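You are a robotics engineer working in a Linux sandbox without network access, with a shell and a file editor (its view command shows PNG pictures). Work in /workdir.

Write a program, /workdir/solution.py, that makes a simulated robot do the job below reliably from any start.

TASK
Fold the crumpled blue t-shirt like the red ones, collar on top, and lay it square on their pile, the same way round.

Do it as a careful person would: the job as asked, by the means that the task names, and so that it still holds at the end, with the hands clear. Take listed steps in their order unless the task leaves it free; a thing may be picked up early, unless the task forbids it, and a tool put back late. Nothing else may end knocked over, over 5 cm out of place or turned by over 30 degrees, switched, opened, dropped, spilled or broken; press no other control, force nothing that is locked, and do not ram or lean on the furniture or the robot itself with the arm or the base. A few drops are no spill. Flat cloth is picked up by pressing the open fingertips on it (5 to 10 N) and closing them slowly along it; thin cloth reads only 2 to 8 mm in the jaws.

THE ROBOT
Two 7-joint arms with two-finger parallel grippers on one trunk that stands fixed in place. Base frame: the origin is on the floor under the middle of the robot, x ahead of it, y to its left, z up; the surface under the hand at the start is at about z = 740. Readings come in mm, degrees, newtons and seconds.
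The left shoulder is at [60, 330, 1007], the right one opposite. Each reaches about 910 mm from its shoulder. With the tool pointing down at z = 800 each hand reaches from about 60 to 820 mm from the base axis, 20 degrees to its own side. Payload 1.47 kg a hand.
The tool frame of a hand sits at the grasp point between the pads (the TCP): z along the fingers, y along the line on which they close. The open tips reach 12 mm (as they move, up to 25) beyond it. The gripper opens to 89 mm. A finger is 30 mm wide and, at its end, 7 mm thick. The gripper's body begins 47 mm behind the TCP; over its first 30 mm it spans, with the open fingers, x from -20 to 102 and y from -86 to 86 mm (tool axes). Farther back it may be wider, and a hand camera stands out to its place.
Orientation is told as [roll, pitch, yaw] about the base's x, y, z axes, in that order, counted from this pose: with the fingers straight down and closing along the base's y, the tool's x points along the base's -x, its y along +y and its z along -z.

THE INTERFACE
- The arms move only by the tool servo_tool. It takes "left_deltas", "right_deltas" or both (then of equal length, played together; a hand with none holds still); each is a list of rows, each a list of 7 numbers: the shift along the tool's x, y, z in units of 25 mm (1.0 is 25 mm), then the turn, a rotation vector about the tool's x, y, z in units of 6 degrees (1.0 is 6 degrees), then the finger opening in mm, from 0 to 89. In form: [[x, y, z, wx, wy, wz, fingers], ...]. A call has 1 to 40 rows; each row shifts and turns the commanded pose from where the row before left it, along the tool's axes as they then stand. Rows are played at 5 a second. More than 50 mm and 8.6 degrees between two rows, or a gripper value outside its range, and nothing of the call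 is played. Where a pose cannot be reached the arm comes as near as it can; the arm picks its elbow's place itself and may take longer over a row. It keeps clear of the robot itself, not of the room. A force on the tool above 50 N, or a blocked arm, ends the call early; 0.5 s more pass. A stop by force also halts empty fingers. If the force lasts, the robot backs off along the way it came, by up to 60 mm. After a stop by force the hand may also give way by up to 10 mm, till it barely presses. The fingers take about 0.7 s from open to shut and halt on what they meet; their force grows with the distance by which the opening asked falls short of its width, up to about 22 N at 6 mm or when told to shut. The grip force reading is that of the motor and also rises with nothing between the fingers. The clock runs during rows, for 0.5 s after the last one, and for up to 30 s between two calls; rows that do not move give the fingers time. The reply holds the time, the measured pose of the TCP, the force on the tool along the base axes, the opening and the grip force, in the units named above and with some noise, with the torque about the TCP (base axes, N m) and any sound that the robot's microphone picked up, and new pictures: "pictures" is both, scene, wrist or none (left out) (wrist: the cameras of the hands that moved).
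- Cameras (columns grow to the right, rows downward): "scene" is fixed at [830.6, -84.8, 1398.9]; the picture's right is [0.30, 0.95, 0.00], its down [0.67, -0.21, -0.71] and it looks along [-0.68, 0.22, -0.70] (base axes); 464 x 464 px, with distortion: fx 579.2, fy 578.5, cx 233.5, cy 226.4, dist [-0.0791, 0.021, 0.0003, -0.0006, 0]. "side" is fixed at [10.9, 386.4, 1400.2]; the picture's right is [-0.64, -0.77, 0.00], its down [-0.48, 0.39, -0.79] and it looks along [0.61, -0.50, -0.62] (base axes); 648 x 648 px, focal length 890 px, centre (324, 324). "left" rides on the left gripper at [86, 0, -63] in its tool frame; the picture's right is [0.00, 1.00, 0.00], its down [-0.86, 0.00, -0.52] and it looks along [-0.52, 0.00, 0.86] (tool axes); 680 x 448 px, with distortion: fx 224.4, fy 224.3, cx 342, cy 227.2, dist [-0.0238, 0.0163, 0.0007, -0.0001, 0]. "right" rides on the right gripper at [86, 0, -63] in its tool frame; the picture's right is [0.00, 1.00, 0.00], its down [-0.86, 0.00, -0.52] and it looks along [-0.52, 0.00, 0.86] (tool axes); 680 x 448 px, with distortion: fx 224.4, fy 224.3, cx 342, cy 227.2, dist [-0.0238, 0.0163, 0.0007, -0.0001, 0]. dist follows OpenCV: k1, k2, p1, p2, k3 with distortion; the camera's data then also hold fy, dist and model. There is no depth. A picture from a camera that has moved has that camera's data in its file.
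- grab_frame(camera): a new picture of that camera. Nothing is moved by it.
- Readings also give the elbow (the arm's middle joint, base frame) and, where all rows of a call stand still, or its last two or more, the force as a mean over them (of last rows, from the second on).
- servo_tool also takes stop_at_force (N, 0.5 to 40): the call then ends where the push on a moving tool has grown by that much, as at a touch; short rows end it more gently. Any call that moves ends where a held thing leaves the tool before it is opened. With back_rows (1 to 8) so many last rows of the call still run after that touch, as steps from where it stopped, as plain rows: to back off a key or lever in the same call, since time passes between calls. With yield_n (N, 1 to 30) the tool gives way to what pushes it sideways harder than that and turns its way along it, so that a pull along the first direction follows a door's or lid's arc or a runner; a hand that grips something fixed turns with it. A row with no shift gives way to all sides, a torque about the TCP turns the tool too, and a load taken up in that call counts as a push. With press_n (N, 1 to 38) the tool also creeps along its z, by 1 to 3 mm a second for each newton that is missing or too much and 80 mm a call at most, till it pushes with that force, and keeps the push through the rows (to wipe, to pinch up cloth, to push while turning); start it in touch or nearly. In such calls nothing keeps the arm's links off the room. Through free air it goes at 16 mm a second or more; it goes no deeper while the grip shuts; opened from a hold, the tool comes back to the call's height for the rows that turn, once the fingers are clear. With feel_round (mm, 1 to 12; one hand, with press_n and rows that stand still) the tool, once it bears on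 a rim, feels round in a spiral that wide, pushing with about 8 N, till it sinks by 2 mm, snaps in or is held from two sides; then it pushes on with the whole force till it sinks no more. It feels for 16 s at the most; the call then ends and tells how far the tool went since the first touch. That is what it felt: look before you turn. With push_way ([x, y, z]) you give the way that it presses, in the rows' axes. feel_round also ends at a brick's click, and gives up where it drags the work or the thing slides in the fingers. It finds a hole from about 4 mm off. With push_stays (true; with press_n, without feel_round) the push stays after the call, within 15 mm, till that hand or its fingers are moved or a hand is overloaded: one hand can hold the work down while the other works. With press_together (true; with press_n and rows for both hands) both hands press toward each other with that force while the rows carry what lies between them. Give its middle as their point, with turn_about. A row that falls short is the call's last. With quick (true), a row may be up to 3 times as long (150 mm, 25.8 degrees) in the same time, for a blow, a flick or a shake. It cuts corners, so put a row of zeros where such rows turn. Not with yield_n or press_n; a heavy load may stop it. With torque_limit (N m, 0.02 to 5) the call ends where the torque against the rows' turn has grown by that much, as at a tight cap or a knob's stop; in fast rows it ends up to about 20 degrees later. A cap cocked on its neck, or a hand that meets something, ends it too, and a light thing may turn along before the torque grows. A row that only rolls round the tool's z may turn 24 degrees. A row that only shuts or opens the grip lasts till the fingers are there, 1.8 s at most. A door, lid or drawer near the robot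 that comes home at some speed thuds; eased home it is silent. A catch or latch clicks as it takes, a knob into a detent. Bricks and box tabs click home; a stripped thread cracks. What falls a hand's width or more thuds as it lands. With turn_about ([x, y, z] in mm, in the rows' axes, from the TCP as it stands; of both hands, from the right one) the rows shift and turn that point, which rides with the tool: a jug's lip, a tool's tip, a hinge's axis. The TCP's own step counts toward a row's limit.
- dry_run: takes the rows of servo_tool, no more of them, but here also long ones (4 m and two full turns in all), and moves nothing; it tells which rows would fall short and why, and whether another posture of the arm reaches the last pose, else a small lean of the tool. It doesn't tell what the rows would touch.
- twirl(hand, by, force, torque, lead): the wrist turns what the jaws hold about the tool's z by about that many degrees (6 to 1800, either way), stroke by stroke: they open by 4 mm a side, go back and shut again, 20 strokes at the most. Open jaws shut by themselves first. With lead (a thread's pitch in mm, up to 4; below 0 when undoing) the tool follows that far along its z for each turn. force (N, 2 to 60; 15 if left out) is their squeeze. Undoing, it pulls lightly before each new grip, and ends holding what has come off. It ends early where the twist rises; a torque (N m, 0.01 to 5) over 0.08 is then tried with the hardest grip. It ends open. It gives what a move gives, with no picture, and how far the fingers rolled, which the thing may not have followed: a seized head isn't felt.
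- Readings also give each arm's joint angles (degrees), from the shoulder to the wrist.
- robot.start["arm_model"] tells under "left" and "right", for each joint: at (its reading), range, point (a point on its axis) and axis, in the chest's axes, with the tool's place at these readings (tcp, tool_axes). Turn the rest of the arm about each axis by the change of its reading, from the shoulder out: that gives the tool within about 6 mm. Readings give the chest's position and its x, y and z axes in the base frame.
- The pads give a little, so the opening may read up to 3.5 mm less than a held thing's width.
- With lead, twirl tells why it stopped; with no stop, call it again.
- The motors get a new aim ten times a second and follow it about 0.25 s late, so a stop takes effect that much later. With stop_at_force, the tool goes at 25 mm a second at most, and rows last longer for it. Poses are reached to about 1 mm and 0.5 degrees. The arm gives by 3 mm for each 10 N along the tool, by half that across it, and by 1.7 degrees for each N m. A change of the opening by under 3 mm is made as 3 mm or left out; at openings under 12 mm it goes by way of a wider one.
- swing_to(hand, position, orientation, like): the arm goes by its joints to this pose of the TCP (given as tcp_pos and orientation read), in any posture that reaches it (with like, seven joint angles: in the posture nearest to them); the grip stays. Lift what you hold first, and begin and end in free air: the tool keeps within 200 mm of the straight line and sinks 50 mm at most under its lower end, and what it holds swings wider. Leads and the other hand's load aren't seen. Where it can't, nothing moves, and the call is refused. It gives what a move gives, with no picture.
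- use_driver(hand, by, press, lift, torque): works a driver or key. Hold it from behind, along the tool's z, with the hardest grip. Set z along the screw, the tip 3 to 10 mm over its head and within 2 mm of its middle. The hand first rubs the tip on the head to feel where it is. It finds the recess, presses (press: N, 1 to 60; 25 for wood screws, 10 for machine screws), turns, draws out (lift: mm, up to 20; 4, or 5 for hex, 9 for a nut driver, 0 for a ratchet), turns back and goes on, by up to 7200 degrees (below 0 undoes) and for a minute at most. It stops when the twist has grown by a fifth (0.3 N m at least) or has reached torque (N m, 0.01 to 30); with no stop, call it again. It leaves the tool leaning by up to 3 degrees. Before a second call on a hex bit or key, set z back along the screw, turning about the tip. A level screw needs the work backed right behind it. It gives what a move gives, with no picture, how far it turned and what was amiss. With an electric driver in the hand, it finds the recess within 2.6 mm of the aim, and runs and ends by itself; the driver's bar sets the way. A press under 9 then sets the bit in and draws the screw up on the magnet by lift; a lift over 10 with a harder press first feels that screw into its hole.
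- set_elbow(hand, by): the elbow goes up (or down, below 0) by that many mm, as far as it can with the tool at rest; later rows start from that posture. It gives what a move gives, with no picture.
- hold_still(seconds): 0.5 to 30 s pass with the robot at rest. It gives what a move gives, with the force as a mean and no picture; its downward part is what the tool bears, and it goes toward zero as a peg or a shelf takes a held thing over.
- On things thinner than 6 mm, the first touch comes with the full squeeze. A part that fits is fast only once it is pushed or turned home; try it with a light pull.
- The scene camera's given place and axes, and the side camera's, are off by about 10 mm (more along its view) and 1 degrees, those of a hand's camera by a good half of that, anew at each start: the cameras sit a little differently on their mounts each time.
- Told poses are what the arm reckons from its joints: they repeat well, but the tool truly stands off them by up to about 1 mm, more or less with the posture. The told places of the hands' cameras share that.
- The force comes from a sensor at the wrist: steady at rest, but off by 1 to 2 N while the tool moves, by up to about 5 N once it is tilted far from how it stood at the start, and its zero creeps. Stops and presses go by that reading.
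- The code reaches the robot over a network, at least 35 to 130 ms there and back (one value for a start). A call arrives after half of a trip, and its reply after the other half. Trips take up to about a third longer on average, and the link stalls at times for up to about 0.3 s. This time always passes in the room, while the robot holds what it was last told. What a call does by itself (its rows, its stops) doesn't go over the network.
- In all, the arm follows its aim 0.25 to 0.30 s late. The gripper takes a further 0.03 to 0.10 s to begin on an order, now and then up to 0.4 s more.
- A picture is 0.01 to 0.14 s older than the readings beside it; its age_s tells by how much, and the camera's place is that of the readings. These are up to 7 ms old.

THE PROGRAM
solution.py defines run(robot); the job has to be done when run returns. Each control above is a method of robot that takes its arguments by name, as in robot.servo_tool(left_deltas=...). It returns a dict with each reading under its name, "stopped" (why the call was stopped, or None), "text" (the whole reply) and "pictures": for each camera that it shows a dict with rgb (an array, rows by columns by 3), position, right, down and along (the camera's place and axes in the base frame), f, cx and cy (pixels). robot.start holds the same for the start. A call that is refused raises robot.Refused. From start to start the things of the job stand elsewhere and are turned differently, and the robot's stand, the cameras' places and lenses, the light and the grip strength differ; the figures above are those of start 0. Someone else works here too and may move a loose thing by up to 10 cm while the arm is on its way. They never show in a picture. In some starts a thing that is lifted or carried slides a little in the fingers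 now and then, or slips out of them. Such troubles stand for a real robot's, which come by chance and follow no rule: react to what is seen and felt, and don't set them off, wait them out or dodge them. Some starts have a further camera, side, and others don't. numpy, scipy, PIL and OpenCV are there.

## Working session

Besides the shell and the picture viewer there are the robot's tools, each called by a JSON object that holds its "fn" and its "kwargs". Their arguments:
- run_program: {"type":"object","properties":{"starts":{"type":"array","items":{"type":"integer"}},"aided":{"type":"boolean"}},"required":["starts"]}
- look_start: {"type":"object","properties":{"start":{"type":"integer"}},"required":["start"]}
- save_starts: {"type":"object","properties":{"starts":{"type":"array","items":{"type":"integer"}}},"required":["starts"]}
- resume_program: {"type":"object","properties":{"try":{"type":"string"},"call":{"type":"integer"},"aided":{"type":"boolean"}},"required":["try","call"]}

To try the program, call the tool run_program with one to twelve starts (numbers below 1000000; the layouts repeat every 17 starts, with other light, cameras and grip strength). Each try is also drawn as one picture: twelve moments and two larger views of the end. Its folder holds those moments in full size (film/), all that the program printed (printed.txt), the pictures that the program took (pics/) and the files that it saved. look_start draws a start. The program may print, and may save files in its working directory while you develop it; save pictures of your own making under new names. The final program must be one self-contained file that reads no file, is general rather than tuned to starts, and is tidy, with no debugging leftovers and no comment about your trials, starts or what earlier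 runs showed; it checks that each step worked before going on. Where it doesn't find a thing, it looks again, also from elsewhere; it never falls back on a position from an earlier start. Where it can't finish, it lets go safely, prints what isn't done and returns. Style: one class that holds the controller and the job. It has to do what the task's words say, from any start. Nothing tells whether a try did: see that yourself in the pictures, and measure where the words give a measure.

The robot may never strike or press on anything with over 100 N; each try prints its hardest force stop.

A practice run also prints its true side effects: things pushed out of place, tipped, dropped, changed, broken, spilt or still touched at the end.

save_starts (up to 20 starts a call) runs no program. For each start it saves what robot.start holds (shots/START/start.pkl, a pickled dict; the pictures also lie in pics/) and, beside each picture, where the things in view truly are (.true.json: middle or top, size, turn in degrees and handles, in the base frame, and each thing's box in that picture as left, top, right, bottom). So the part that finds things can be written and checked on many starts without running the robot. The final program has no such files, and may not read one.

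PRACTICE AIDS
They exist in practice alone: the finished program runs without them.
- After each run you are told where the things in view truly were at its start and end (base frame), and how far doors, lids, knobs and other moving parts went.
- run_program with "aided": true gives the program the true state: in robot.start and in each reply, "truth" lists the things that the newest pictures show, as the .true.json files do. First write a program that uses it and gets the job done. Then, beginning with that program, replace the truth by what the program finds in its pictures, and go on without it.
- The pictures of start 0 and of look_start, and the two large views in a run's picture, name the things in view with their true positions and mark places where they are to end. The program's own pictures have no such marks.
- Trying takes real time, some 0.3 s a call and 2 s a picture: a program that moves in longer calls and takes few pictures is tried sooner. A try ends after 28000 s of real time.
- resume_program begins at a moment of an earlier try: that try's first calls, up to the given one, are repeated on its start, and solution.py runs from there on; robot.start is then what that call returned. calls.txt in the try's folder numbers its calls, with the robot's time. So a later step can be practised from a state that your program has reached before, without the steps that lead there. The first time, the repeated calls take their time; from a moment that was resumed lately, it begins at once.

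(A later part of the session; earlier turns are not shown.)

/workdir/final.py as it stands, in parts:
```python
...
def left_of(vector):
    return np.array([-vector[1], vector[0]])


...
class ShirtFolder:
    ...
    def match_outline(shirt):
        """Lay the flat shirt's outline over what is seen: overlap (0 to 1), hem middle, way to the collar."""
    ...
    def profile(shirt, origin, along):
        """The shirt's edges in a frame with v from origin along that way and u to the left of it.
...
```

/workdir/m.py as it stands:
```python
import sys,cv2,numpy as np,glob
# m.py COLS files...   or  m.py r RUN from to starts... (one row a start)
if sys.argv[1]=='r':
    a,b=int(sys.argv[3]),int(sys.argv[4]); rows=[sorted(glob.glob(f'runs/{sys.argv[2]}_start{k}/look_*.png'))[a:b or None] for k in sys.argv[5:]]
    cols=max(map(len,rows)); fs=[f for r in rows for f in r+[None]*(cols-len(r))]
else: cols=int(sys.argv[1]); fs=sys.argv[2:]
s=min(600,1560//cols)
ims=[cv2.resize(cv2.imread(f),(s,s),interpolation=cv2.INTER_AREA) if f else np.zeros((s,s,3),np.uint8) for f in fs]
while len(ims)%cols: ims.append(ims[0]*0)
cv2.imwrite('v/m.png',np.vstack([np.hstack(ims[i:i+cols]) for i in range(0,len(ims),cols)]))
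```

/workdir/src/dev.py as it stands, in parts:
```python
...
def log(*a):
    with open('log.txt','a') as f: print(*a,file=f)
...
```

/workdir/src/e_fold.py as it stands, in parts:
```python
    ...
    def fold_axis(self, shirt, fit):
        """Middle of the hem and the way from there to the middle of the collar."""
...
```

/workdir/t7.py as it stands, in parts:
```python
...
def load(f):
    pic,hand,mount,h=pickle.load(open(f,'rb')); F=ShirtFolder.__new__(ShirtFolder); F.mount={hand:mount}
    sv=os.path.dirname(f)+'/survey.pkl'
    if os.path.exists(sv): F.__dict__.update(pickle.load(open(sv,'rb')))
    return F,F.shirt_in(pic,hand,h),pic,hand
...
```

View /workdir/v/m.png

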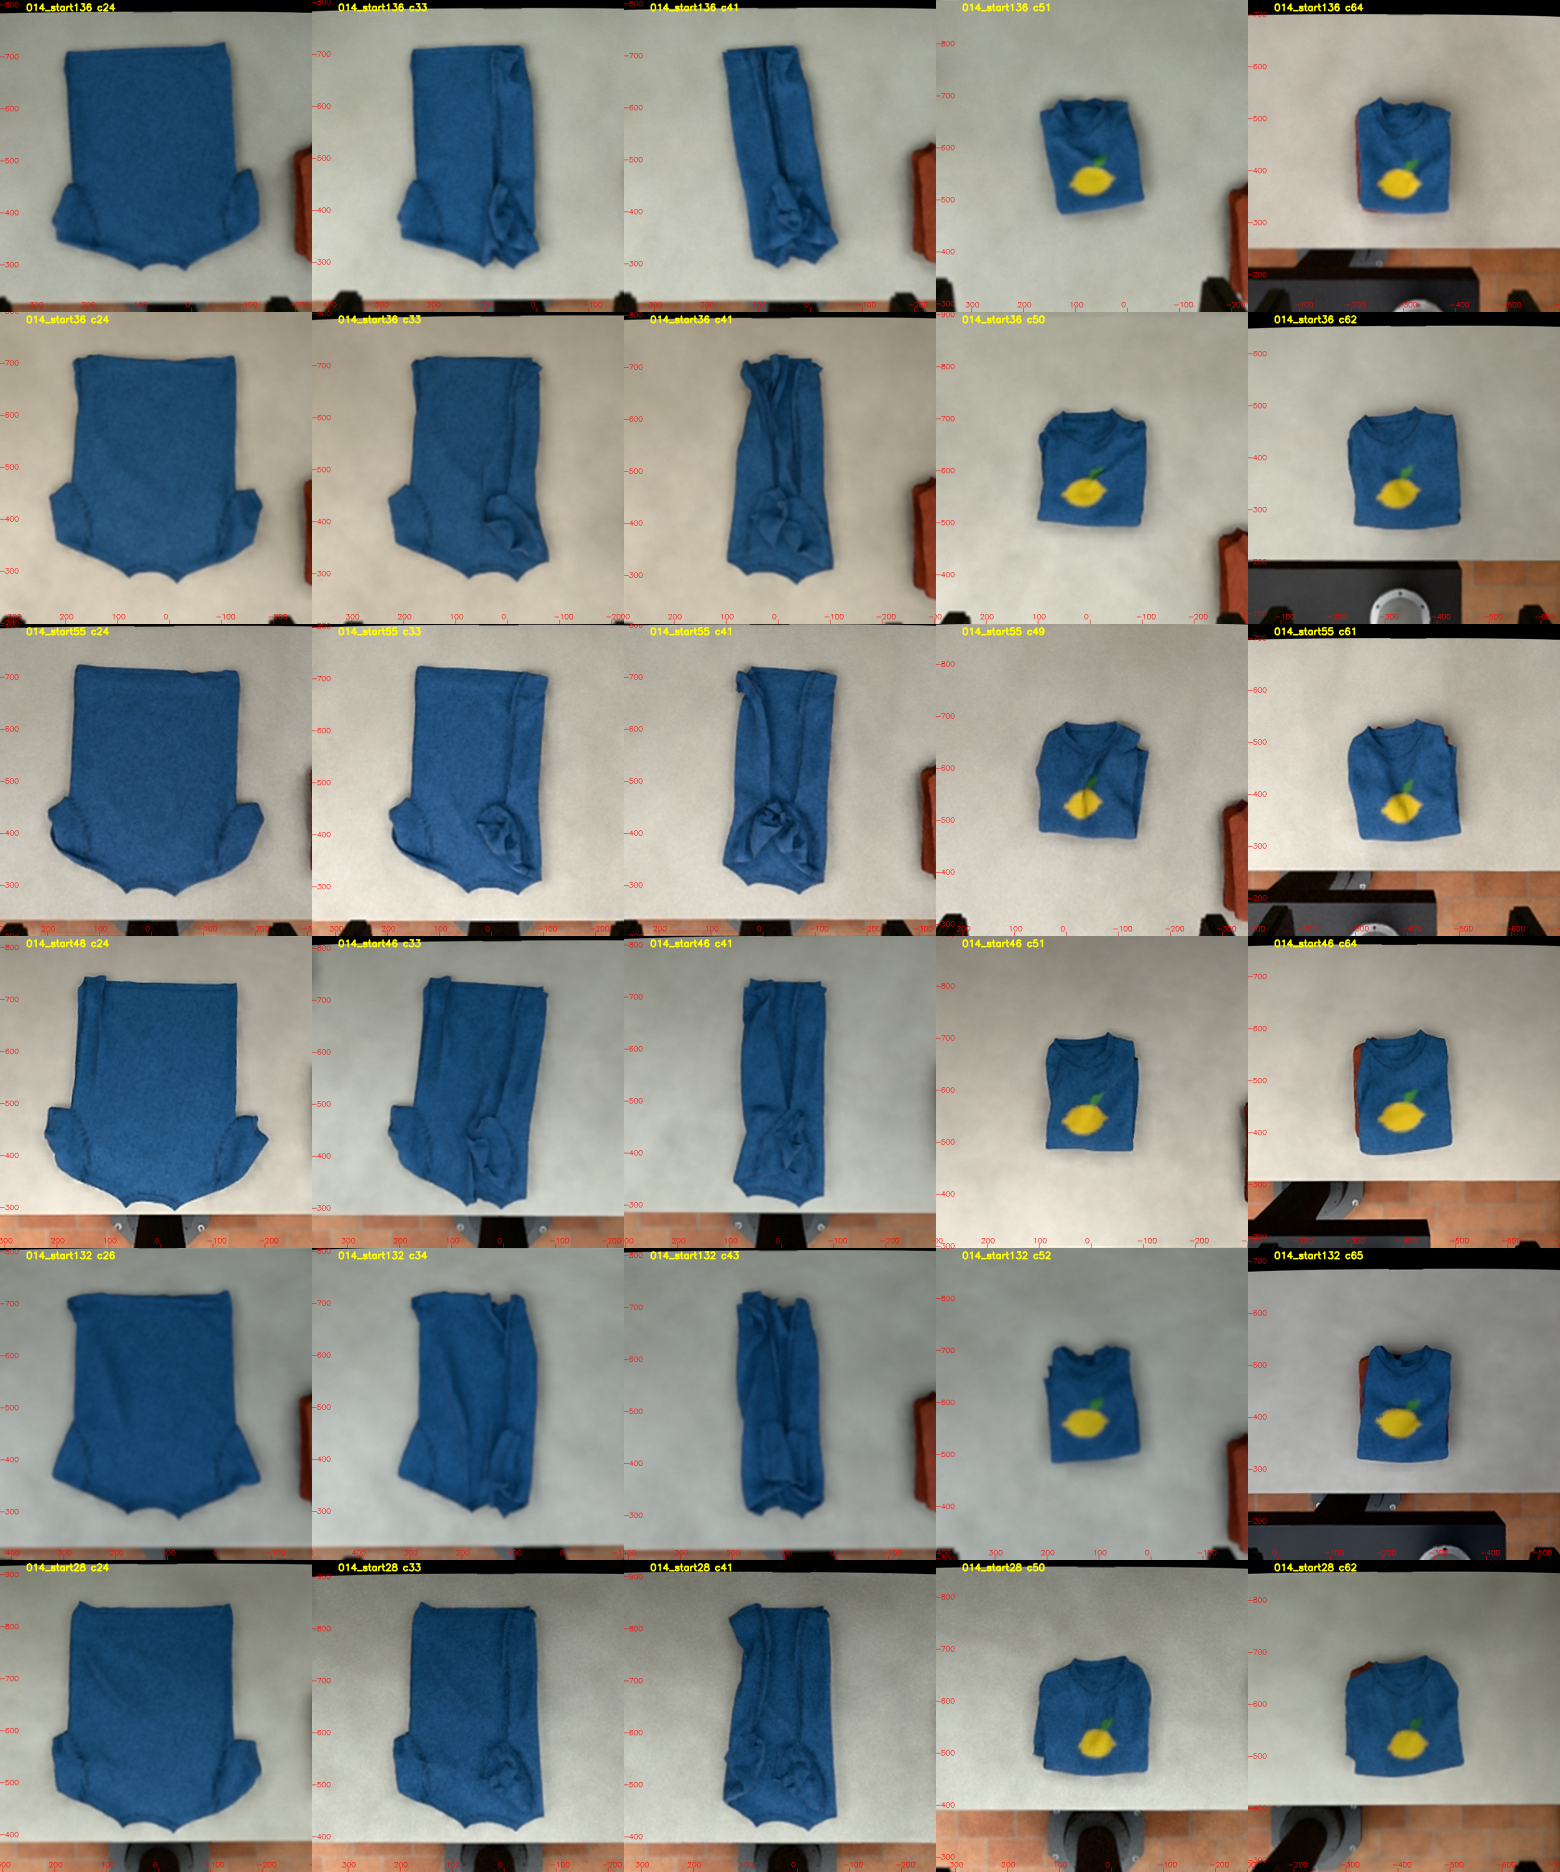

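```bash
cd /workdir && python3 m.py r 014 1 13 18 73 91 109 127 99; for k in 18 73 99; do echo == $k; grep -n -E "lies_ready|put_down|force|!!|find_edge None" runs/014_start$k/log.txt | cut -c1-220; done
```

```text
== 18
10:  = lies_ready False
35:20 t=53.8 re=795 n17 l 424,145,1233 o-0,0,135 F-0,-2,-0 w3.7| r 426,-90,1232 o0,0,-135 F0,1,-1 w3.3| stopped in row 9 (left hand): the force 
43:  = lies_ready False
54:31 t=84.6 re=1137 n32 l 545,149,1246 o0,8,158 F-0,-2,-0 w2.2| r 540,-90,1248 o0,12,-152 F0,2,-1 w3.7| stopped in row 5 (left hand): the force 
77:  = lies_ready False
87:51 t=142.8 re=1796 n32 l 522,145,1246 o0,6,157 F0,-2,-0 w2.2| r 562,-87,1246 o0,14,-153 F-0,1,-1 w3.3| stopped in row 5 (right hand): the force
102:61 t=170.8 re=2132 n12 l 426,172,1234 o0,-0,135 F-0,-1,-0 w2.2| r 425,-113,1233 o0,0,-135 F0,1,-1 w4.1| stopped in row 9 (left hand): the force 
110:  = lies_ready True
126:74 t=209.0 re=2342 n8 l 449,282,915 o4,16,-177 F-0,0,0 w47.7| r 678,32,932 o-0,37,-153 F0,-0,-0 w48.5|  !!right hand out of reach, approached as far as the arm can: row 7 (row 7: the arm is stretched; short by 95.0 m
132:77 t=214.8 re=2356 n8 l 449,283,914 o4,16,-177 F-0,0,-0 w48.5| r 679,32,931 o-0,37,-153 F0,-0,-0 w48.5|  !!right hand out of reach, approached as far as the arm can: row 7 (row 7: the arm is stretched; short by 93.0 
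138:80 t=221.9 re=2369 n8 l 448,282,914 o3,16,-177 F-0,0,0 w48.5| r 678,33,932 o-1,37,-153 F0,-0,-0 w48.5|  !!right hand out of reach, approached as far as the arm can: row 7 (row 7: the arm is stretched; short by 93.0 m
== 73
10:  = lies_ready False
19:9 t=24.5 re=280 n33 l 470,271,1245 o0,0,166 F1,-1,0 w3.6| r 493,-19,1246 o0,14,-140 F-0,1,-0 w3.6| stopped in row 12 (left hand): the force
33:18 t=53.8 re=719 n16 l 361,216,1235 o-2,2,103 F-1,0,1 w4.0| r 375,35,1233 o-3,1,-109 F0,0,-0 w4.4| stopped in row 2 (left hand): the force 
40:  = lies_ready False
50:28 t=73.8 re=922 n6 l 348,216,767 o-3,0,91 F-1,-0,5 w12.3| r 336,-12,766 o3,0,-89 F-0,-0,2 w37.6| stopped in row 4 (right hand): the force on the tool passed its limit at 50 N (the readings are from after the stop); t
51:>> put_down [] 
57:  = lies_ready False
68:38 t=97.2 re=1153 n15 l 366,230,1232 o3,3,108 F0,-1,-1 w4.0| r 372,37,1244 o0,5,-106 F0,-1,0 w4.4| stopped in row 3 (left hand): the force 
76:  = lies_ready False
85:47 t=116.4 re=1379 n6 l 345,246,766 o-3,0,85 F-1,-0,1 w37.2| r 312,19,766 o3,0,-94 F0,-1,4 w24.4| stopped in row 3 (left hand): the force on the tool passed its limit at 50 N (the readings are from after the stop); th
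86:>> put_down [] 
93:  = lies_ready False
104:57 t=141.4 re=1620 n14 l 366,232,1234 o2,3,107 F-0,0,-1 w4.0| r 370,32,1240 o-0,3,-106 F-0,-1,1 w4.4| stopped in row 3 (right hand): the force
112:  = lies_ready False
120:65 t=160.6 re=1767 n6 l 342,244,766 o-3,0,87 F-1,-0,2 w30.0| r 318,14,767 o3,0,-93 F0,-0,3 w12.3| stopped in row 4 (left hand): the force on the tool passed its limit at 50 N (the readings are from after the stop); t
121:>> put_down [] 
128:  = lies_ready False
138:74 t=182.1 re=1977 n14 l 366,233,1234 o2,3,107 F-0,0,-0 w4.0| r 368,32,1240 o-0,3,-105 F-1,-2,1 w4.8| stopped in row 3 (right hand): the force
146:  = lies_ready False
155:83 t=202.3 re=2176 n6 l 338,238,767 o-3,0,89 F1,-0,4 w11.6| r 320,10,767 o3,0,-90 F0,0,4 w12.3| stopped in row 4 (left hand): the force on the tool passed its limit at 50 N (the readings are from after the stop); the
156:>> put_down [] 
163:  = lies_ready False
174:93 t=223.4 re=2307 n14 l 365,232,1231 o1,3,107 F0,-1,-0 w4.0| r 369,29,1237 o-0,3,-106 F0,-1,-0 w4.4| stopped in row 2 (left hand): the force 
182:  = lies_ready False
192:103 t=253.5 re=2577 n32 l 494,238,1244 o0,0,167 F-0,-2,-1 w2.3| r 470,16,1247 o-0,12,-139 F0,1,-0 w3.6| stopped in row 4 (left hand): the force 
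207:113 t=281.2 re=2762 n12 l 365,273,1234 o-0,0,105 F0,-1,-1 w2.9| r 363,-16,1232 o0,0,-105 F-0,1,0 w4.4| stopped in row 10 (left hand): the force
== 99
10:  = lies_ready False
35:20 t=53.9 re=740 n14 l 423,91,1233 o-2,0,102 F-1,0,0 w3.5| r 435,-100,1235 o-2,0,-108 F-0,0,-0 w3.1| stopped in row 2 (left hand): the force 
42:  = lies_ready False
52:30 t=81.7 re=1080 n32 l 552,115,1248 o0,12,155 F-0,-1,-0 w2.3| r 536,-114,1247 o-0,10,-155 F0,1,0 w3.5| stopped in row 5 (right hand): the force
74:  = lies_ready False
85:51 t=140.1 re=1762 n32 l 522,110,1246 o-0,8,153 F1,-1,-1 w2.7| r 567,-111,1247 o0,14,-155 F-1,1,-0 w2.3| stopped in row 4 (right hand): the force
100:61 t=162.9 re=2029 n13 l 429,143,1235 o0,0,105 F0,-1,-1 w3.1| r 429,-141,1233 o0,0,-105 F-1,1,0 w3.1| stopped in row 11 (left hand): the force
107:  = lies_ready False
118:72 t=194.5 re=2281 n32 l 577,109,1247 o0,14,156 F0,-2,-1 w3.1| r 514,-108,1246 o0,6,-153 F-0,1,0 w2.7| stopped in row 4 (left hand): the force 
132:81 t=214.9 re=2472 n14 l 433,102,1234 o1,2,108 F0,0,-1 w2.7| r 431,-100,1238 o0,2,-105 F0,-1,0 w3.1| stopped in row 3 (right hand): the force
140:  = lies_ready False
149:90 t=234.0 re=2582 n6 l 387,88,767 o-3,0,94 F1,0,4 w24.6| r 398,-139,765 o3,-0,-86 F-1,-1,3 w42.5| stopped in row 3 (right hand): the force on the tool passed its limit at 50 N (the readings are from after the stop);
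150:>> put_down [] 
157:  = lies_ready False
168:100 t=259.1 re=2710 n14 l 433,105,1236 o2,3,108 F1,0,-0 w2.3| r 435,-100,1237 o-0,2,-105 F-1,-1,-0 w3.9| stopped in row 4 (left hand): the force 
176:  = lies_ready True
193:114 t=293.9 re=2978 n6 l 461,187,844 o4,16,-175 F0,-0,-0 w48.4| r 723,88,896 o4,32,-145 F-0,-0,0 w48.4|  !!right hand out of reach, approached as far as the arm can: row 6 (row 6: joint 1 at its end (1 is at the shou
200:117 t=298.7 re=2985 n6 l 458,187,844 o3,16,-176 F1,0,-0 w48.4| r 721,90,898 o4,32,-145 F-1,0,-0 w48.4|  !!right hand out of reach, approached as far as the arm can: row 6 (row 6: joint 1 at its end (1 is at the shoul
207:120 t=302.8 re=2992 n6 l 458,187,844 o3,16,-176 F0,0,-0 w48.4| r 723,89,896 o4,32,-145 F-1,0,-0 w48.4|  !!right hand out of reach, approached as far as the arm can: row 6 (row 6: joint 1 at its end (1 is at the shoul
```

View /workdir/v/m.png

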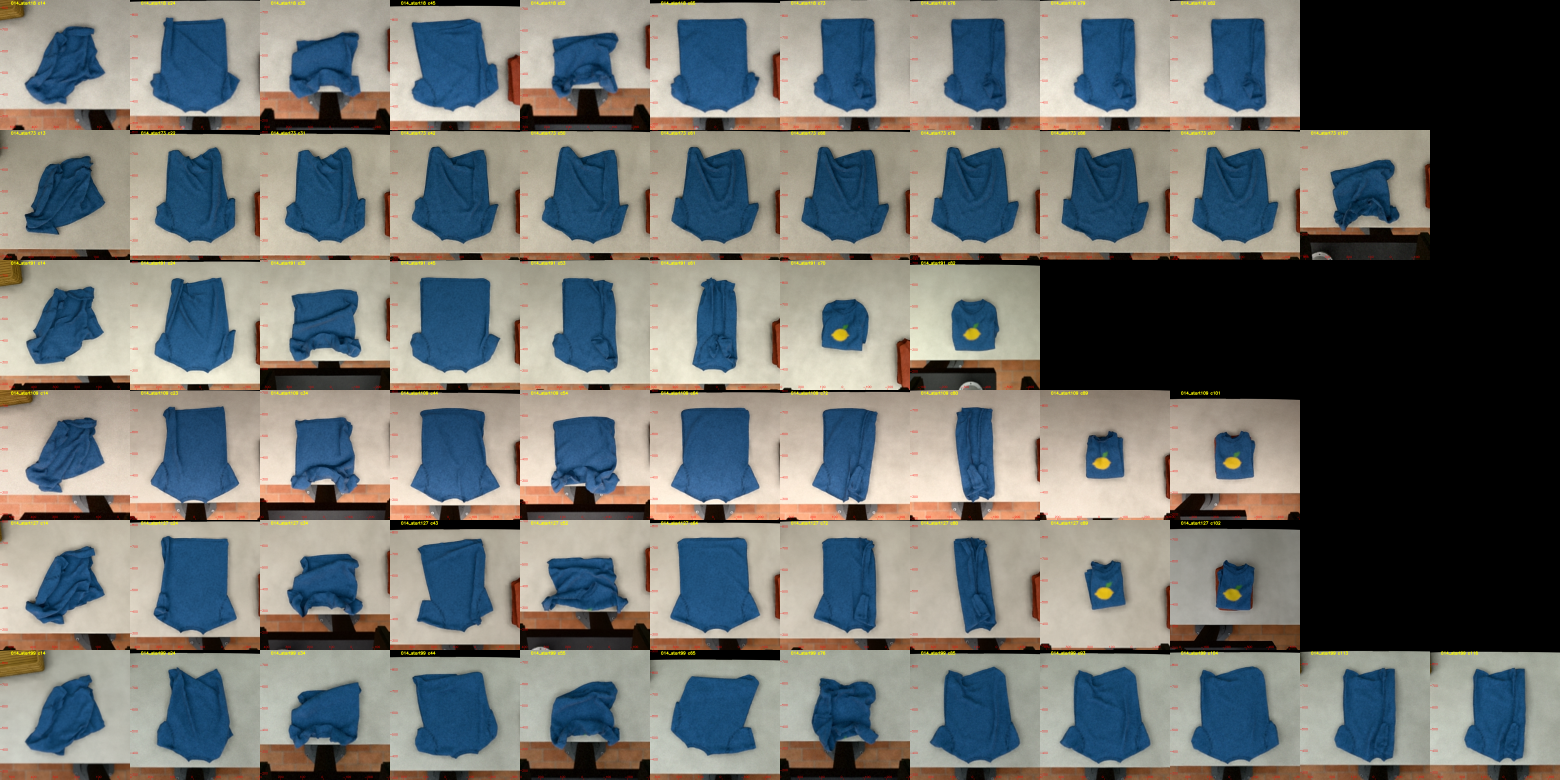

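```bash
cd /workdir && sed -n 108,128p runs/014_start18/log.txt | cut -c1-330; echo; sed -n 186,194p runs/014_start99/log.txt | cut -c1-330; echo; sed -n 50p runs/014_start73/log.txt; tail -12 runs/014_start18/calls.txt | cut -c1-200; python3 - <<'E'
import pickle
st=pickle.load(open('shots/0/start.pkl','rb'))
for j in st['arm_model']['right']['joints'] if isinstance(st['arm_model']['right'],dict) and 'joints' in st['arm_model']['right'] else [st['arm_model']['right']]: print(j)
E
cat lib.py
```

```text
  = match_outline (overlap=0.931 hem=789,24 along=-0.999,-0.0401)
  = fold_axis [784,23.5 -0.999,-0.0418]
  = lies_ready True
  = match_outline (overlap=0.931 hem=789,24 along=-0.999,-0.0401)
  = fold_axis [784,23.5 -0.999,-0.0418]
>> pinch [r:(edge=504,-193 out=0.0418,-0.999) l:(edge=765,-135 out=0.0418,-0.999)] 
66 t=186.3 re=2202 n6 l 750,-132,846 o-4,36,151 F-0,0,0 w48.1| r 511,-194,844 o-4,16,-178 F0,-0,-0 w48.1| 
  = find_edge 504,-190
  = find_edge 765,-132
67 t=189.0 re=2215 n6 l 750,-128,770 o-4,36,151 F-1,1,3 w48.1| r 511,-190,769 o-4,16,-178 F-0,-1,4 w48.1| 
68 t=189.8 re=2221 n1 l 750,-128,769 o-4,36,151 F-2,2,4 w48.1| r 511,-190,769 o-4,16,-178 F-0,-1,3 w48.1| 
69 t=196.8 re=2275 n6 l 761,-106,770 o-4,36,151 F-0,0,5 w3.7| r 511,-166,772 o-4,16,-178 F-0,-1,6 w3.7| 
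70 t=200.4 re=2306 n9 l 748,-36,781 o0,36,152 F-0,0,1 w2.2| r 485,-9,778 o-28,32,174 F0,-0,-0 w3.7| 
71 t=203.1 re=2327 n6 l 746,19,852 o0,36,152 F-0,0,0 w30.3| r 482,48,848 o-28,32,174 F0,-0,-1 w29.6| 
72 t=205.7 re=2331 n5 l 513,15,1188 o0,14,180 F-0,-0,-0 w88.8| r 400,-341,1025 o0,0,180 F0,-0,-1 w88.8| 
  = shirt 73 (centre=578,58.6 face_up=False whole=True) area 102100.0
   TRUTH [[783, 180, 751], [780, -31, 759], [494, -4, 769], [467, 197, 741], [369, 17, 743]] 0.7 774.0
>> pinch [l:(edge=441,212 out=-0.0418,0.999) r:(edge=752,183 out=-0.0418,0.999)] 
74 t=209.0 re=2342 n8 l 449,282,915 o4,16,-177 F-0,0,0 w47.7| r 678,32,932 o-0,37,-153 F0,-0,-0 w48.5|  !!right hand out of reach, approached as far as the arm can: row 7 (row 7: the arm is stretched; short by 95.0 mm and 9.0 degrees)
  = find_edge 441,212
75 t=211.7 re=2348 n6 l 511,14,1188 o0,14,180 F-0,0,0 w88.8| r 400,-340,1025 o-0,0,180 F0,0,-0 w88.4| 

109 t=283.5 re=2901 n6 l 751,-118,770 o-4,40,153 F0,0,4 w3.5| r 462,-186,771 o-4,16,-177 F-0,0,7 w3.9| 
110 t=285.7 re=2937 n8 l 738,-75,783 o0,40,154 F-0,-0,-0 w3.1| r 433,-58,779 o-28,32,176 F1,-1,0 w3.9| 
111 t=288.3 re=2964 n6 l 735,-20,852 o0,40,154 F0,0,-0 w30.4| r 429,-3,848 o-28,32,176 F-0,-0,-0 w30.0| 
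112 t=290.9 re=2970 n6 l 402,370,1023 o0,0,180 F0,0,-0 w88.9| r 502,-21,1187 o-0,14,-180 F-0,-0,0 w88.9| 
  = shirt 113 (centre=566,29.4 face_up=False whole=True) area 97260.0
   TRUTH [[774, 135, 757], [770, -49, 755], [428, -37, 759], [448, 167, 741], [365, 3, 747]] 0.67 775.0
>> pinch [l:(edge=453,187 out=-0.0689,0.998) r:(edge=736,147 out=-0.0689,0.998)] 
114 t=293.9 re=2978 n6 l 461,187,844 o4,16,-175 F0,-0,-0 w48.4| r 723,88,896 o4,32,-145 F-0,-0,0 w48.4|  !!right hand out of reach, approached as far as the arm can: row 6 (row 6: joint 1 at its end (1 is at the shoulder); short by 74.0 mm and 0.0 degrees)
  = find_edge 453,189

28 t=73.8 re=922 n6 l 348,216,767 o-3,0,91 F-1,-0,5 w12.3| r 336,-12,766 o3,0,-89 F-0,-0,2 w37.6| stopped in row 4 (right hand): the force on the tool passed its limit at 50 N (the readings are from after the stop); the commanded pose is now the measured one
71 203.1 s servo_tool
72 205.7 s servo_tool
73 205.8 s grab_frame
74 209.0 s servo_tool
75 211.7 s servo_tool
76 211.8 s grab_frame
77 214.8 s servo_tool
78 218.0 s servo_tool
79 218.1 s grab_frame
80 221.9 s servo_tool
81 224.4 s servo_tool
82 224.5 s grab_frame
{'at': [47.48, -17.29, -10.05, 116.38, -2.96, 80.51, -141.7], 'range': [[-175.0, 175.0], [-116.0, 118.0], [-175.0, 175.0], [-3.0, 181.0], [-175.0, 175.0], [-95.0, 178.0], [-175.0, 175.0]], 'point': [[60.0, -330.0, 0.0], [60.0, -330.0, 0.0], [1.2, -394.2, 279.8], [41.3, -364.0, 295.1], [318.6, -149.6, 316.0], [318.6, -149.6, 316.0], [378.4, -102.2, 219.2]], 'axis': [[0.0, 0.0, 1.0], [-0.7371, 0.6758, 0.0], [-0.2008, -0.219, 0.9548], [-0.6131, 0.7883, 0.0519], [0.7737, 0.6124, -0.1622], [-0.6205, 0.7842, 0.0009], [0.0016, 0.0024, -1.0]], 'slides': [False, False, False, False, False, False, False], 'tcp': [378.6, -101.9, 69.4], 'tool_axes':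 [[-1.0, -0.0009, -0.0016], [-0.0009, 1.0, 0.0024], [0.0016, 0.0024, -1.0]]}
import numpy as np, cv2, time, pickle, os
def log(*a):
    with open('log.txt','a') as f: print(*a,file=f)
from scipy.spatial.transform import Rotation as Rot
R0=np.diag([-1.,1.,-1.])
def rpy(r=0,p=0,y=0):
    return Rot.from_euler('xyz',[r,p,y],degrees=True).as_matrix()@R0
def torpy(R):
    return Rot.from_matrix(R@R0).as_euler('xyz',degrees=True)
def project(pic,P):
    P=np.asarray(P,float); d=P-np.asarray(pic['position'])
    z=d@np.asarray(pic['along']); z=np.where(z>1,z,np.nan)
    x=d@np.asarray(pic['right'])/z; y=d@np.asarray(pic['down'])/z
    if 'dist' in pic:
        k1,k2,p1,p2,k3=pic['dist']; r2=x*x+y*y
        g=1+k1*r2+k2*r2*r2+k3*r2**3
        x,y=x*g+2*p1*x*y+p2*(r2+2*x*x), y*g+p1*(r2+2*y*y)+2*p2*x*y
    return np.stack([pic['cx']+pic['f']*x,pic['cy']+pic.get('fy',pic['f'])*y],-1)
def rays(pic,uv):
    uv=np.asarray(uv,float).reshape(-1,1,2)
    K=np.array([[pic['f'],0,pic['cx']],[0,pic.get('fy',pic['f']),pic['cy']],[0,0,1]])
    n=cv2.undistortPoints(uv,K,np.asarray(pic.get('dist',np.zeros(5)),float)).reshape(-1,2)
    return n[:,:1]*np.asarray(pic['right'])+n[:,1:]*np.asarray(pic['down'])+np.asarray(pic['along'])
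def onplane(pic,uv,z):
    d=rays(pic,uv); o=np.asarray(pic['position'])
    return o+d*((z-o[2])/d[:,2:3])
def ortho(pic,z,x0=100,x1=1000,y0=-800,y1=800,res=2.0):
    xs=np.arange(x1,x0,-res); ys=np.arange(y1,y0,-res)
    X,Y=np.meshgrid(xs,ys,indexing='ij')
    uv=project(pic,np.stack([X,Y,np.full_like(X,z)],-1)).astype(np.float32)
    uv=np.nan_to_num(uv,nan=-10)
    return cv2.remap(pic['rgb'],uv[...,0],uv[...,1],cv2.INTER_CUBIC)
class Bot:
    def __init__(s,robot):
        s.r=robot; s.last=robot.start; s.g={h:s.last[h+'_gripper_width'] for h in('left','right')}
        for h in s.g:
            s.g[h]=0. if s.last[h+'_grip_force']>5 or s.g[h]<3 else min(89.,s.g[h])
        s.n=0; s.t0=time.time()
    def pos(s,h): return np.array(s.last[h+'_tcp_pos'],float)
    def rot(s,h): return rpy(*s.last[h+'_orientation'])
    def rows(s,h,path):
        p,R=s.pos(h),s.rot(h); out=[]
        for q,Q,g in path:
            out.append([*map(float,R.T@(q-p)/25),*map(float,np.degrees(Rot.from_matrix(R.T@Q).as_rotvec())/6),float(g)])
            p,R=q,Q
        return out
    def play(s,paths,**kw):
        n=len(next(iter(paths.values())))
        for i in range(0,n,40):
            a={h+'_deltas':s.rows(h,p[i:i+40]) for h,p in paths.items()}
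            s.last=s.r.servo_tool(**a,**kw)
            if s.last['stopped']: break
        for h,p in paths.items(): s.g[h]=p[-1][2]
        s.say()
        return s.last
    def say(s):
        L=s.last
        s.n+=1; I=lambda v:','.join('%.0f'%a for a in v)
        log('%d t=%.1f real=%.0f'%(s.n,L['clock'],time.time()-s.t0),*['%s %s o%s F%s w%.1f|'%(h[0],I(L[h+'_tcp_pos']),I(L[h+'_orientation']),I(L[h+'_wrist_force']),L[h+'_gripper_width']) for h in('left','right')],(L['stopped'] or '')[:70],*[l[:6]+l[l.find('('):][:80] for l in L['text'].split(chr(10)) if 'short' in l or 'could not' in l])
    def move(s,left=None,right=None,step=40,turn=8,n=1,**kw):
        T={}
        for h,t in(('left',left),('right',right)):
            if t is None: continue
            t=list(t)+[None]*3
            p=s.pos(h) if t[0] is None else np.array(t[0],float)
            R=s.rot(h) if t[1] is None else t[1]
            g=s.g[h] if t[2] is None else t[2]
            w=Rot.from_matrix(s.rot(h).T@R).as_rotvec()
            n=max(n,int(np.ceil(np.linalg.norm(p-s.pos(h))/step)),int(np.ceil(np.degrees(np.linalg.norm(w))/turn)))
            T[h]=(p,w,g)
        paths={h:[(s.pos(h)+(p-s.pos(h))*k/n,s.rot(h)@Rot.from_rotvec(w*k/n).as_matrix(),s.g[h]+(g-s.g[h])*k/n) for k in range(1,n+1)] for h,(p,w,g) in T.items()}
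        return s.play(paths,**kw)
    def shot(s,cam,name=None):
        r=s.r.grab_frame(camera=cam); p=r['pictures'][cam]; s.n+=1
        if name: pickle.dump((p,r.get('truth')),open(name+'.pkl','wb'))
        return p
    def tr(s):
        for t in s.last.get('truth') or []:
            if 'blue' in t['name']: log('   TRUTH',np.array(t['own_corners']+[t['neck']]).astype(int).tolist(),t['lies_open'],t['top_z'])
    def hold(s,hs,g,n,**kw):
        return s.play({h:[(s.pos(h),s.rot(h),s.g[h]+(g-s.g[h])*min(1,(k+1)/max(1,n-2))) for k in range(n)] for h in hs},**kw)
    def glide(s,**kw):
        return s.move(step=90,turn=20,quick=True,**kw)
    def path(s,ways,step=45,turn=8,**kw):
        """ways: {hand:[(p,R,g),...]} equal numbers of waypoints"""
        cur={h:(s.pos(h),s.rot(h),s.g[h]) for h in ways}; paths={h:[] for h in ways}
        for k in range(len(next(iter(ways.values())))):
            T={}; n=1
            for h in ways:
                t=list(ways[h][k])+[None]*2; p0,Q0,g0=cur[h]
                p=p0 if t[0] is None else np.array(t[0],float); Q=Q0 if t[1] is None else t[1]; g=g0 if t[2] is None else t[2]
                w=Rot.from_matrix(Q0.T@Q).as_rotvec(); T[h]=(p,Q,g,w)
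                n=max(n,int(np.ceil(np.linalg.norm(p-p0)/step)),int(np.ceil(np.degrees(np.linalg.norm(w))/turn)))
            for h,(p,Q,g,w) in T.items():
                p0,Q0,g0=cur[h]
                paths[h]+=[(p0+(p-p0)*i/n,Q0@Rot.from_rotvec(w*i/n).as_matrix(),g) for i in range(1,n+1)]
                cur[h]=(p,Q,g)
        return s.play(paths,**kw)
    def pinch(s,hs,press=6):
        s.play({h:[(s.pos(h),s.rot(h),g) for g in(s.g[h],s.g[h],s.g[h]/2,0)] for h in hs},press_n=press)
    def turn_out(s):
        s.play({h:[(s.pos(h),rpy(0,0,sg*180*k/8),89) for k in range(1,9)] for h,sg in(('left',1),('right',-1))},quick=True)
SH={'left':np.array([60,330,1007.]),'right':np.array([60,-330,1007.])}
def ori(psi=0,tilt=0,lean=None):
    lean=np.radians(psi if lean is None else lean)
    return Rot.from_rotvec(np.radians(tilt)*np.array([np.sin(lean),-np.cos(lean),0])).as_matrix()@rpy(0,0,psi+180)
def azim(h,p): return np.degrees(np.arctan2(p[1]-SH[h][1],p[0]-SH[h][0]))
def wristd(h,p,R):
    w=np.array(p)-247*R[:,2]-SH[h]; a=w@R[:,2]; r=np.sqrt(max(w@w-a*a,0))
    return np.hypot(a,r-76)
def reach(h,p,psi=None,least=0,lim=615):
    az=azim(h,p); psi=az if psi is None else psi
    for t in range(int(least),100,2):
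        R=ori(psi,t,az)
        if wristd(h,p,R)<lim: break
    return (np.array(p,float),R)
def blue(rgb):
    f=cv2.GaussianBlur(rgb,(3,3),0).astype(np.float32)
    r,g,b=f[...,0],f[...,1],f[...,2]
    return ((b-r)/(b+r+20)>0.2)&(b>g*1.05)
def bluepts(pic,z=744):
    m=blue(pic['rgb']).astype(np.uint8)
    n,lab,st,_=cv2.connectedComponentsWithStats(m)
    k=1+np.argmax(st[1:,4]); v,u=np.nonzero(lab==k)
    return onplane(pic,np.c_[u,v],z)
def viewpose(h,x,y,z=1230,psi=0,tilt=20):
    R=ori(psi,tilt); return (np.array([x,y,z])-R@np.array([86,0,-63.]),R)

def truth(r,name='blue'):
    return [t for t in r['truth'] if name in t['name']][0]
def startno(): return int(os.getcwd().split('start')[-1].split('_')[0])
def wrap(a,m=360): return (a+m/2)%m-m/2
def grip_pose(h,p,close_dir,h_tip,lim=625):
    """TCP pose with the finger tips h_tip over z=740 at p; closing along close_dir (deg) if in reach"""
    az=azim(h,p); psi=az+wrap(close_dir-90-az,180)
    for t in range(0,60,2):
        ps=az+np.clip(psi-az,-35,35) if t else psi
        R=ori(ps,t); q=np.array([p[0],p[1],740+h_tip+15*np.sin(np.radians(t))])-24*R[:,2]
        if wristd(h,q,R)<lim: break
    return q,R
def keep(h,p,psi,least=0): return reach(h,p,psi,least)
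def unit(v): v=np.array(v,float); return v/np.linalg.norm(v)
def ang(v): return np.degrees(np.arctan2(v[1],v[0]))
def v3(p,z=0): return np.array([p[0],p[1],z],float)
def leaned(R,toward,deg):
    """wrist leans toward the horizontal direction given"""
    t=unit(toward[:2]); return Rot.from_rotvec(np.radians(deg)*np.array([-t[1],t[0],0])).as_matrix()@R
def attip(p,ht,R): return (v3(p,740+ht)-24.5*R[:,2],R)
def look(b,h,x,y,z=1270,others={}):
    w={h:[(b.pos(h)+[0,0,60],None),(*viewpose(h,x,y,z,0,14),89)]}
    for o,t in others.items(): w[o]=[(b.pos(o)+[0,0,60],None),t]
    b.path(w,step=120,turn=24,quick=True); b.shot(h); b.tr()
def park(h,yc): return (np.array([380,yc+(380 if h=='left' else -380),1000.]),ori(0),89)

def fit(h,p,ht,psi,tilt=0,roll=0,lim=628):
    """tips at p, ht over the table; tilted about the closing axis as far as reach asks; roll leans the wrist toward psi+90"""
    side=np.array([-np.sin(np.radians(psi)),np.cos(np.radians(psi))])
    for t in range(int(tilt),85,2):
        R=leaned(ori(psi,t),side,roll); q=v3(p,740+ht+15*abs(np.sin(np.radians(t))))-24.5*R[:,2]
        if wristd(h,q,R)<lim: break
    return q,R
def scoop(b,G,w=44,htip=3):
    """G: {hand:(edge,out,depth,psi,roll)}"""
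    A={};rows={}
    for h,(edge,out,depth,psi,roll) in G.items():
        edge=np.array(edge,float); out=unit(out); c0=edge-out*(depth-w/2); d=v3(-out*w/2)
        dz=w/2*abs(np.sin(np.radians(roll)))
        q0,R=fit(h,c0,htip+dz,psi,0,roll); R=fit(h,edge-out*depth,htip,psi,0,roll)[1] if wristd(h,q0+d,R)>635 else R
        A[h]=[(q0+[0,0,70],R,w),(q0+[0,0,12],R,w)]
        rows[h]=[(q0,R,w)]*2+[(q0+d*min(1,(k+1)/4),R,w*max(0,1-k/4)) for k in range(5)]+[(q0+d,R,0)]
    b.path(A,step=100,turn=22,quick=True)
    b.play(rows,pictures='wrist')

def pose(h,p,ht,psi,toward=None,deg=0,lim=630):
    R0_=ori(psi) if not deg else leaned(ori(psi),toward,deg)
    for t in range(0,70,2):
        R=leaned(R0_,SH[h][:2]-np.array(p[:2]),t)
        q=v3(p,740+ht+15*abs(R[2,0]))-24.5*R[:,2]
        if wristd(h,q,R)<lim: break
    return q,R
def scoop2(b,G,w=44,htip=3,up=70):
    """G: {hand:(edge,out,depth,psi,toward,deg)}"""
    A={};rows={}
    for h,(edge,out,depth,psi,tw,deg) in G.items():
        edge=np.array(edge,float); out=unit(out); c0=edge-out*(depth-w/2); d=v3(-out*w/2)
        q0,R=pose(h,c0,htip,psi,tw,deg); q0[2]+=w/4*abs(R[2,1])
        A[h]=[(q0+[0,0,up],R,w),(q0+[0,0,25],R,w)]
        rows[h]=[(q0+[0,0,8],R,w),(q0,R,w),(q0,R,w)]+[(q0+d*min(1,(k+1)/4),R,w*max(0,1-k/4)) for k in range(5)]+[(q0+d,R,0)]
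    b.path(A,step=100,turn=22,quick=True)
    b.play(rows,pictures='wrist')
def dry(b,h,q,R):
    r=b.r.dry_run(**{h+'_deltas':b.rows(h,[(np.array(q,float),R,0)])}); log('dry',h,np.round(q),np.round(torpy(R)),r['text'][:200].replace(chr(10),' '))
```

```bash
cd /workdir && cat t7.py; cat shots/0/*right*.true.json shots/0/pics/*right*.true.json 2>/dev/null | head -c 1500; for k in 136 36 55 46 132 28 91 109 127; do echo $k $(grep TRUTH runs/014_start$k/log.txt | tail -3 | awk '{print $(NF-1),$NF}'); done; ls runs/014_start136/film
```

```text
import sys,glob,pickle,os
exec(open('/workdir/final.py').read())
def load(f):
    pic,hand,mount,h=pickle.load(open(f,'rb')); F=ShirtFolder.__new__(ShirtFolder); F.mount={hand:mount}
    sv=os.path.dirname(f)+'/survey.pkl'
    if os.path.exists(sv): F.__dict__.update(pickle.load(open(sv,'rb')))
    return F,F.shirt_in(pic,hand,h),pic,hand
if __name__=='__main__':
  np.set_printoptions(precision=0,suppress=True,linewidth=200)
  for f in sorted(sum((glob.glob(a) for a in sys.argv[1:]),[])):
    F,s,pic,hand=load(f); fit=F.match_outline(s)
    if fit.overlap<0.78 or area(s.mask)<115000: continue
    hem,al=F.fold_axis(s,fit); e=F.profile(s,hem,al); S=e.sides(0,430)
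    print(f[5:-4],'%.3f'%fit.overlap,'ang %.1f'%wrap(angle_of(al)-180),'hem',hem,'L',np.nanmax(e.ends(-80,80)[1]),'lo',S[0,[15,30,60,120,200]],np.nanmin(S[0]),'hi',S[1,[15,30,60,120,200]],np.nanmax(S[1]),'hemv',e.ends(-135,135)[0,[0,60,135,210,270]])
{"time_s": 0.0, "things": [{"name": "blue t-shirt", "centre": [519.0, 114.0, 766.0], "corners": [[404.0, 134.0, 745.0], [469.0, 28.0, 771.0], [631.0, 38.0, 747.0], [537.0, 227.0, 748.0]], "top_z": 813.0, "own_corners": [[538.0, 111.0, 741.0], [496.0, 162.0, 741.0], [469.0, 195.0, 745.0], [595.0, 51.0, 741.0]], "lies_open": 0.24, "neck": [503.0, 228.0, 741.0], "box": [398, 163, 526, 269]}, {"name": "folded red t-shirt", "centre": [425.0, -295.0, 771.0], "size": [189.0, 229.0, 21.0], "yaw": -89.0, "tilt": 0, "foot_top_z": [761.0, 782.0], "box": [153, 104, 289, 235]}, {"name": "folded red t-shirt", "centre": [435.0, -290.0, 750.0], "size": [189.0, 229.0, 21.0], "yaw": -91.0, "tilt": 0, "foot_top_z": [738.0, 762.0], "box": [266, 113, 293, 231]}]}136 0.44 781.0 0.25 782.0 0.25 820.0
36 0.48 781.0 0.3 786.0 0.31 822.0
55 0.51 780.0 0.29 788.0 0.3 821.0
46 0.45 782.0 0.26 791.0 0.27 828.0
132 0.43 783.0 0.25 784.0 0.25 825.0
28 0.53 785.0 0.31 792.0 0.31 824.0
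91 0.5 779.0 0.31 788.0 0.33 823.0
109 0.46 786.0 0.23 803.0 0.25 824.0
127 0.44 778.0 0.24 785.0 0.23 822.0
00_0s.png
01_11s.png
02_25s.png
03_36s.png
04_50s.png
05_64s.png
06_81s.png
07_93s.png
08_110s.png
09_129s.png
10_145s.png
11_158s.png
```

View /workdir/runs/014_start55/film.png

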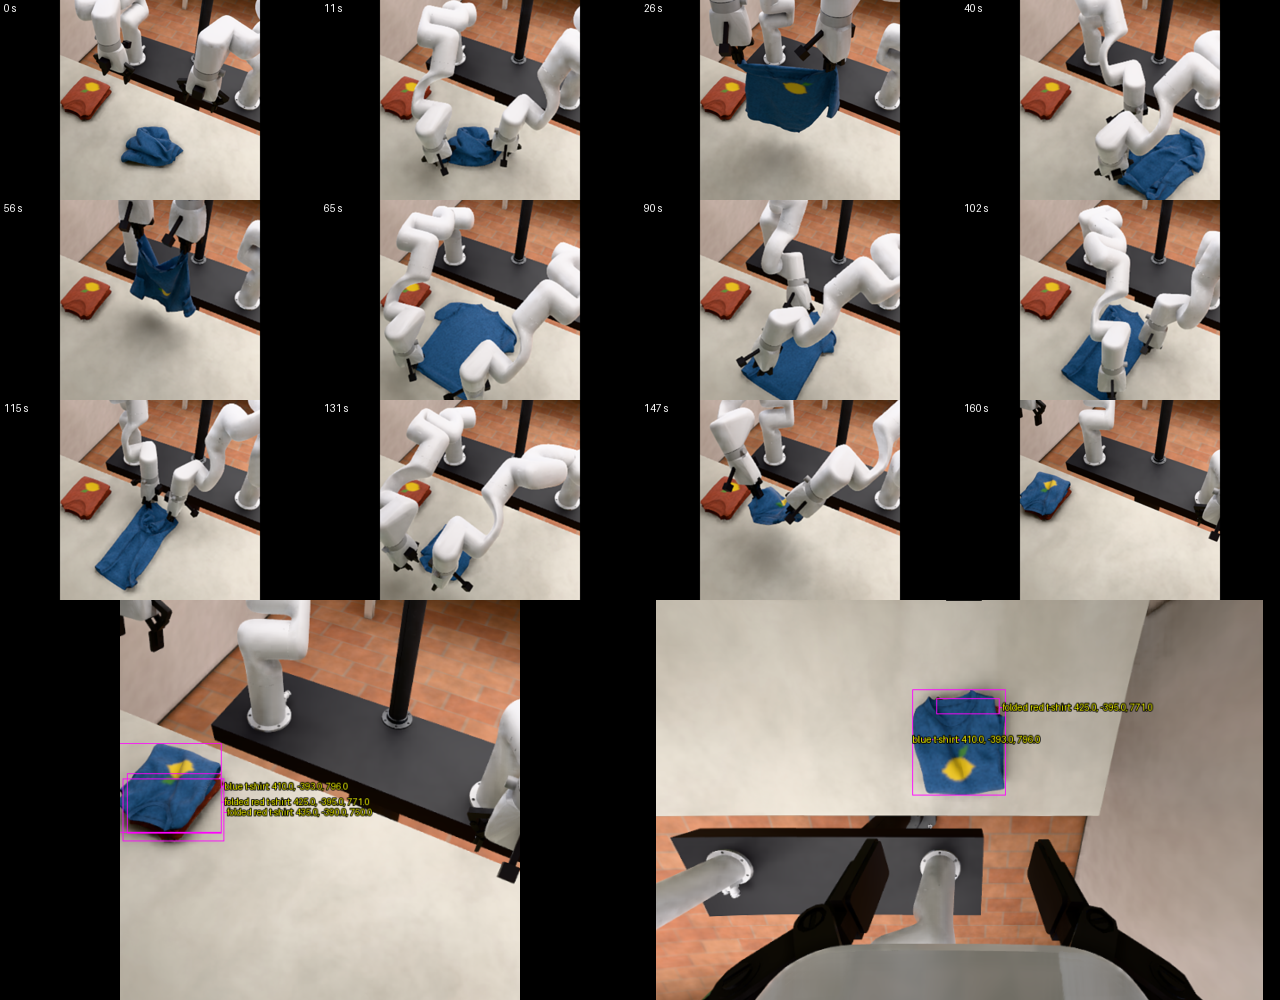

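```bash
cd /workdir && cat > t8.py <<'E'
import sys,glob,re
from t7 import *
np.set_printoptions(precision=0,suppress=True,linewidth=200)
V=[15,60,130,200,270,330,380]
for d in sorted(glob.glob(f'runs/{sys.argv[1]}_start*'),key=lambda d:int(d.split('start')[1])):
    if len(sys.argv)>2 and d.split('start')[1] not in sys.argv[2:]: continue
    L=open(d+'/log.txt').read().split('\n'); 
    for i in [i for i,l in enumerate(L) if 'lies_ready True' in l]:
        n0=[int(l.split()[2]) for l in L[:i] if l.startswith('  = shirt')][-1]; ns=[int(l.split()[2]) for l in L[i:] if l.startswith('  = shirt')][:2]
        F,s,_,_=load(f'{d}/look_{n0:03d}.pkl'); hem,al=F.fold_axis(s,F.match_outline(s)); print(d[5:],n0,'pilew %.0f'%F.pile.width)
        for n in [n0]+ns:
            F,s,_,_=load(f'{d}/look_{n:03d}.pkl'); e=F.profile(s,hem,al); S=e.sides(0,430)
            print('   L',-S[0,V],'R',S[1,V])
        def p(l):
            m=re.findall(r'(\w):\(edge=([-\d.e+]+),([-\d.e+]+)',l); return ' '.join('%s v%.0f u%.0f'%(h,(np.array([float(x),float(y)])-hem)@al,(np.array([float(x),float(y)])-hem)@left_of(al)) for h,x,y in m)
        print('   ',[p(l) for l in L[i:] if l.startswith('>> pinch')][:2])
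E
python3 t8.py 014
```

```text
014_start18 65 pilew 176
   L [158. 159. 155. 155. 184. 199. 151.] R [150. 156. 155. 154. 189. 184. 145.]
   L [159. 160. 157. 157. 188. 203. 145.] R [83. 84. 85. 78. 77. 76. 78.]
   L [160. 160. 157. 157. 188. 203. 147.] R [81. 84. 85. 78. 77. 76. 76.]
    ['r v289 u205 l v26 u158', 'l v335 u-203 r v26 u-161']
014_start28 24 pilew 177
   L [149. 154. 155. 159. 192. 187. 114.] R [158. 157. 156. 154. 199. 200. 150.]
   L [157. 160. 163. 167. 200. 193. 118.] R [76. 77. 78. 76. 79. 82. 85.]
   L [113.  98.  91. 111. 120. 127. 108.] R [76. 77. 78. 78. 79. 82. 85.]
    ['r v312 u205 l v38 u160', 'l v274 u-200 r v56 u-162']
014_start36 24 pilew 178
   L [157. 151. 152. 159. 203. 194. 116.] R [154. 154. 153. 150. 198. 189. 145.]
   L [155. 151. 152. 159. 201. 192. 108.] R [ 90.  88.  87.  78.  78.  91. 100.]
   L [43. 23. 40. 53. 59. 68. 68.] R [109. 108. 113. 112. 116. 123. 129.]
    ['r v270 u202 l v26 u154', 'l v270 u-203 r v26 u-155']
014_start46 24 pilew 176
   L [153. 152. 152. 156. 205. 191. 148.] R [152. 152. 153. 155. 197. 196. 153.]
   L [147. 148. 150. 156. 205. 187. 137.] R [86. 87. 79. 71. 61. 58. 59.]
   L [63. 66. 68. 66. 59. 65. 76.] R [90. 91. 89. 91. 91. 94. 95.]
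    ['r v299 u217 l v26 u153', 'l v283 u-208 r v26 u-149']
014_start55 24 pilew 178
   L [154. 154. 157. 161. 201. 195. 132.] R [160. 159. 158. 156. 202. 190. 153.]
   L [154. 154. 155. 159. 201. 191. 124.] R [99. 93. 88. 86. 82. 88. 89.]
   L [58. 47. 57. 61. 61. 75. 74.] R [133. 127. 124. 120. 116. 116. 113.]
    ['r v285 u208 l v26 u161', 'l v270 u-203 r v26 u-154']
014_start91 45 pilew 176
   L [160. 161. 158. 156. 196. 194. 159.] R [157. 158. 159. 155. 197. 184. 151.]
   L [158. 157. 156. 154. 193. 190. 150.] R [62. 74. 87. 87. 88. 94. 97.]
   L [47. 47. 64. 72. 71. 76. 88.] R [ 86. 102. 111. 109. 108. 111. 109.]
    ['r v270 u206 l v26 u160', 'l v296 u-201 r v26 u-159']
014_start99 104 pilew 176
   L [144. 147. 151. 154. 191. 203. 135.] R [139. 149. 152. 156. 185. 193. 140.]
   L [149. 151. 159. 160. 195. 205. 133.] R [86. 85. 78. 76. 68. 62. 55.]
   L [149. 151. 159. 160. 195. 205. 133.] R [86. 85. 80. 76. 68. 62. 55.]
    ['r v331 u193 l v26 u147', 'l v306 u-212 r v26 u-153']
014_start109 64 pilew 176
   L [154. 155. 153. 150. 162. 191. 165.] R [150. 152. 152. 151. 159. 188. 174.]
   L [152. 155. 155. 154. 167. 195. 159.] R [71. 84. 82. 75. 64. 56. 48.]
   L [50. 69. 79. 70. 62. 49. 42.] R [ 88.  86.  92.  93.  95. 100. 102.]
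    ['r v335 u196 l v26 u153', 'l v335 u-203 r v26 u-160']
014_start127 64 pilew 178
   L [160. 157. 158. 157. 168. 198. 168.] R [149. 157. 156. 157. 166. 192. 175.]
   L [171. 169. 172. 175. 188. 216. 176.] R [57. 59. 68. 66. 63. 61. 57.]
   L [75. 75. 72. 67. 58. 50. 44.] R [64. 67. 78. 85. 90. 98. 99.]
    ['r v335 u198 l v26 u158', 'l v335 u-223 r v62 u-170']
014_start132 26 pilew 178
   L [161. 146. 151. 156. 176. 201. 121.] R [152. 151. 152. 150. 163. 187. 145.]
   L [167. 153. 155. 160. 180. 202. 121.] R [50. 59. 70. 68. 59. 53. 46.]
   L [61. 58. 65. 64. 60. 64. 60.] R [76. 83. 90. 90. 89. 93. 91.]
    ['r v334 u192 l v26 u154', 'l v334 u-203 r v32 u-164']
014_start136 24 pilew 178
   L [155. 155. 157. 159. 183. 201. 129.] R [153. 159. 157. 155. 185. 190. 153.]
   L [153. 153. 159. 161. 185. 199. 127.] R [63. 65. 71. 65. 61. 55. 55.]
   L [79. 75. 75. 71. 61. 56. 54.] R [ 63.  69.  79.  83.  89.  97. 107.]
    ['r v305 u193 l v26 u160', 'l v316 u-205 r v26 u-157']
```

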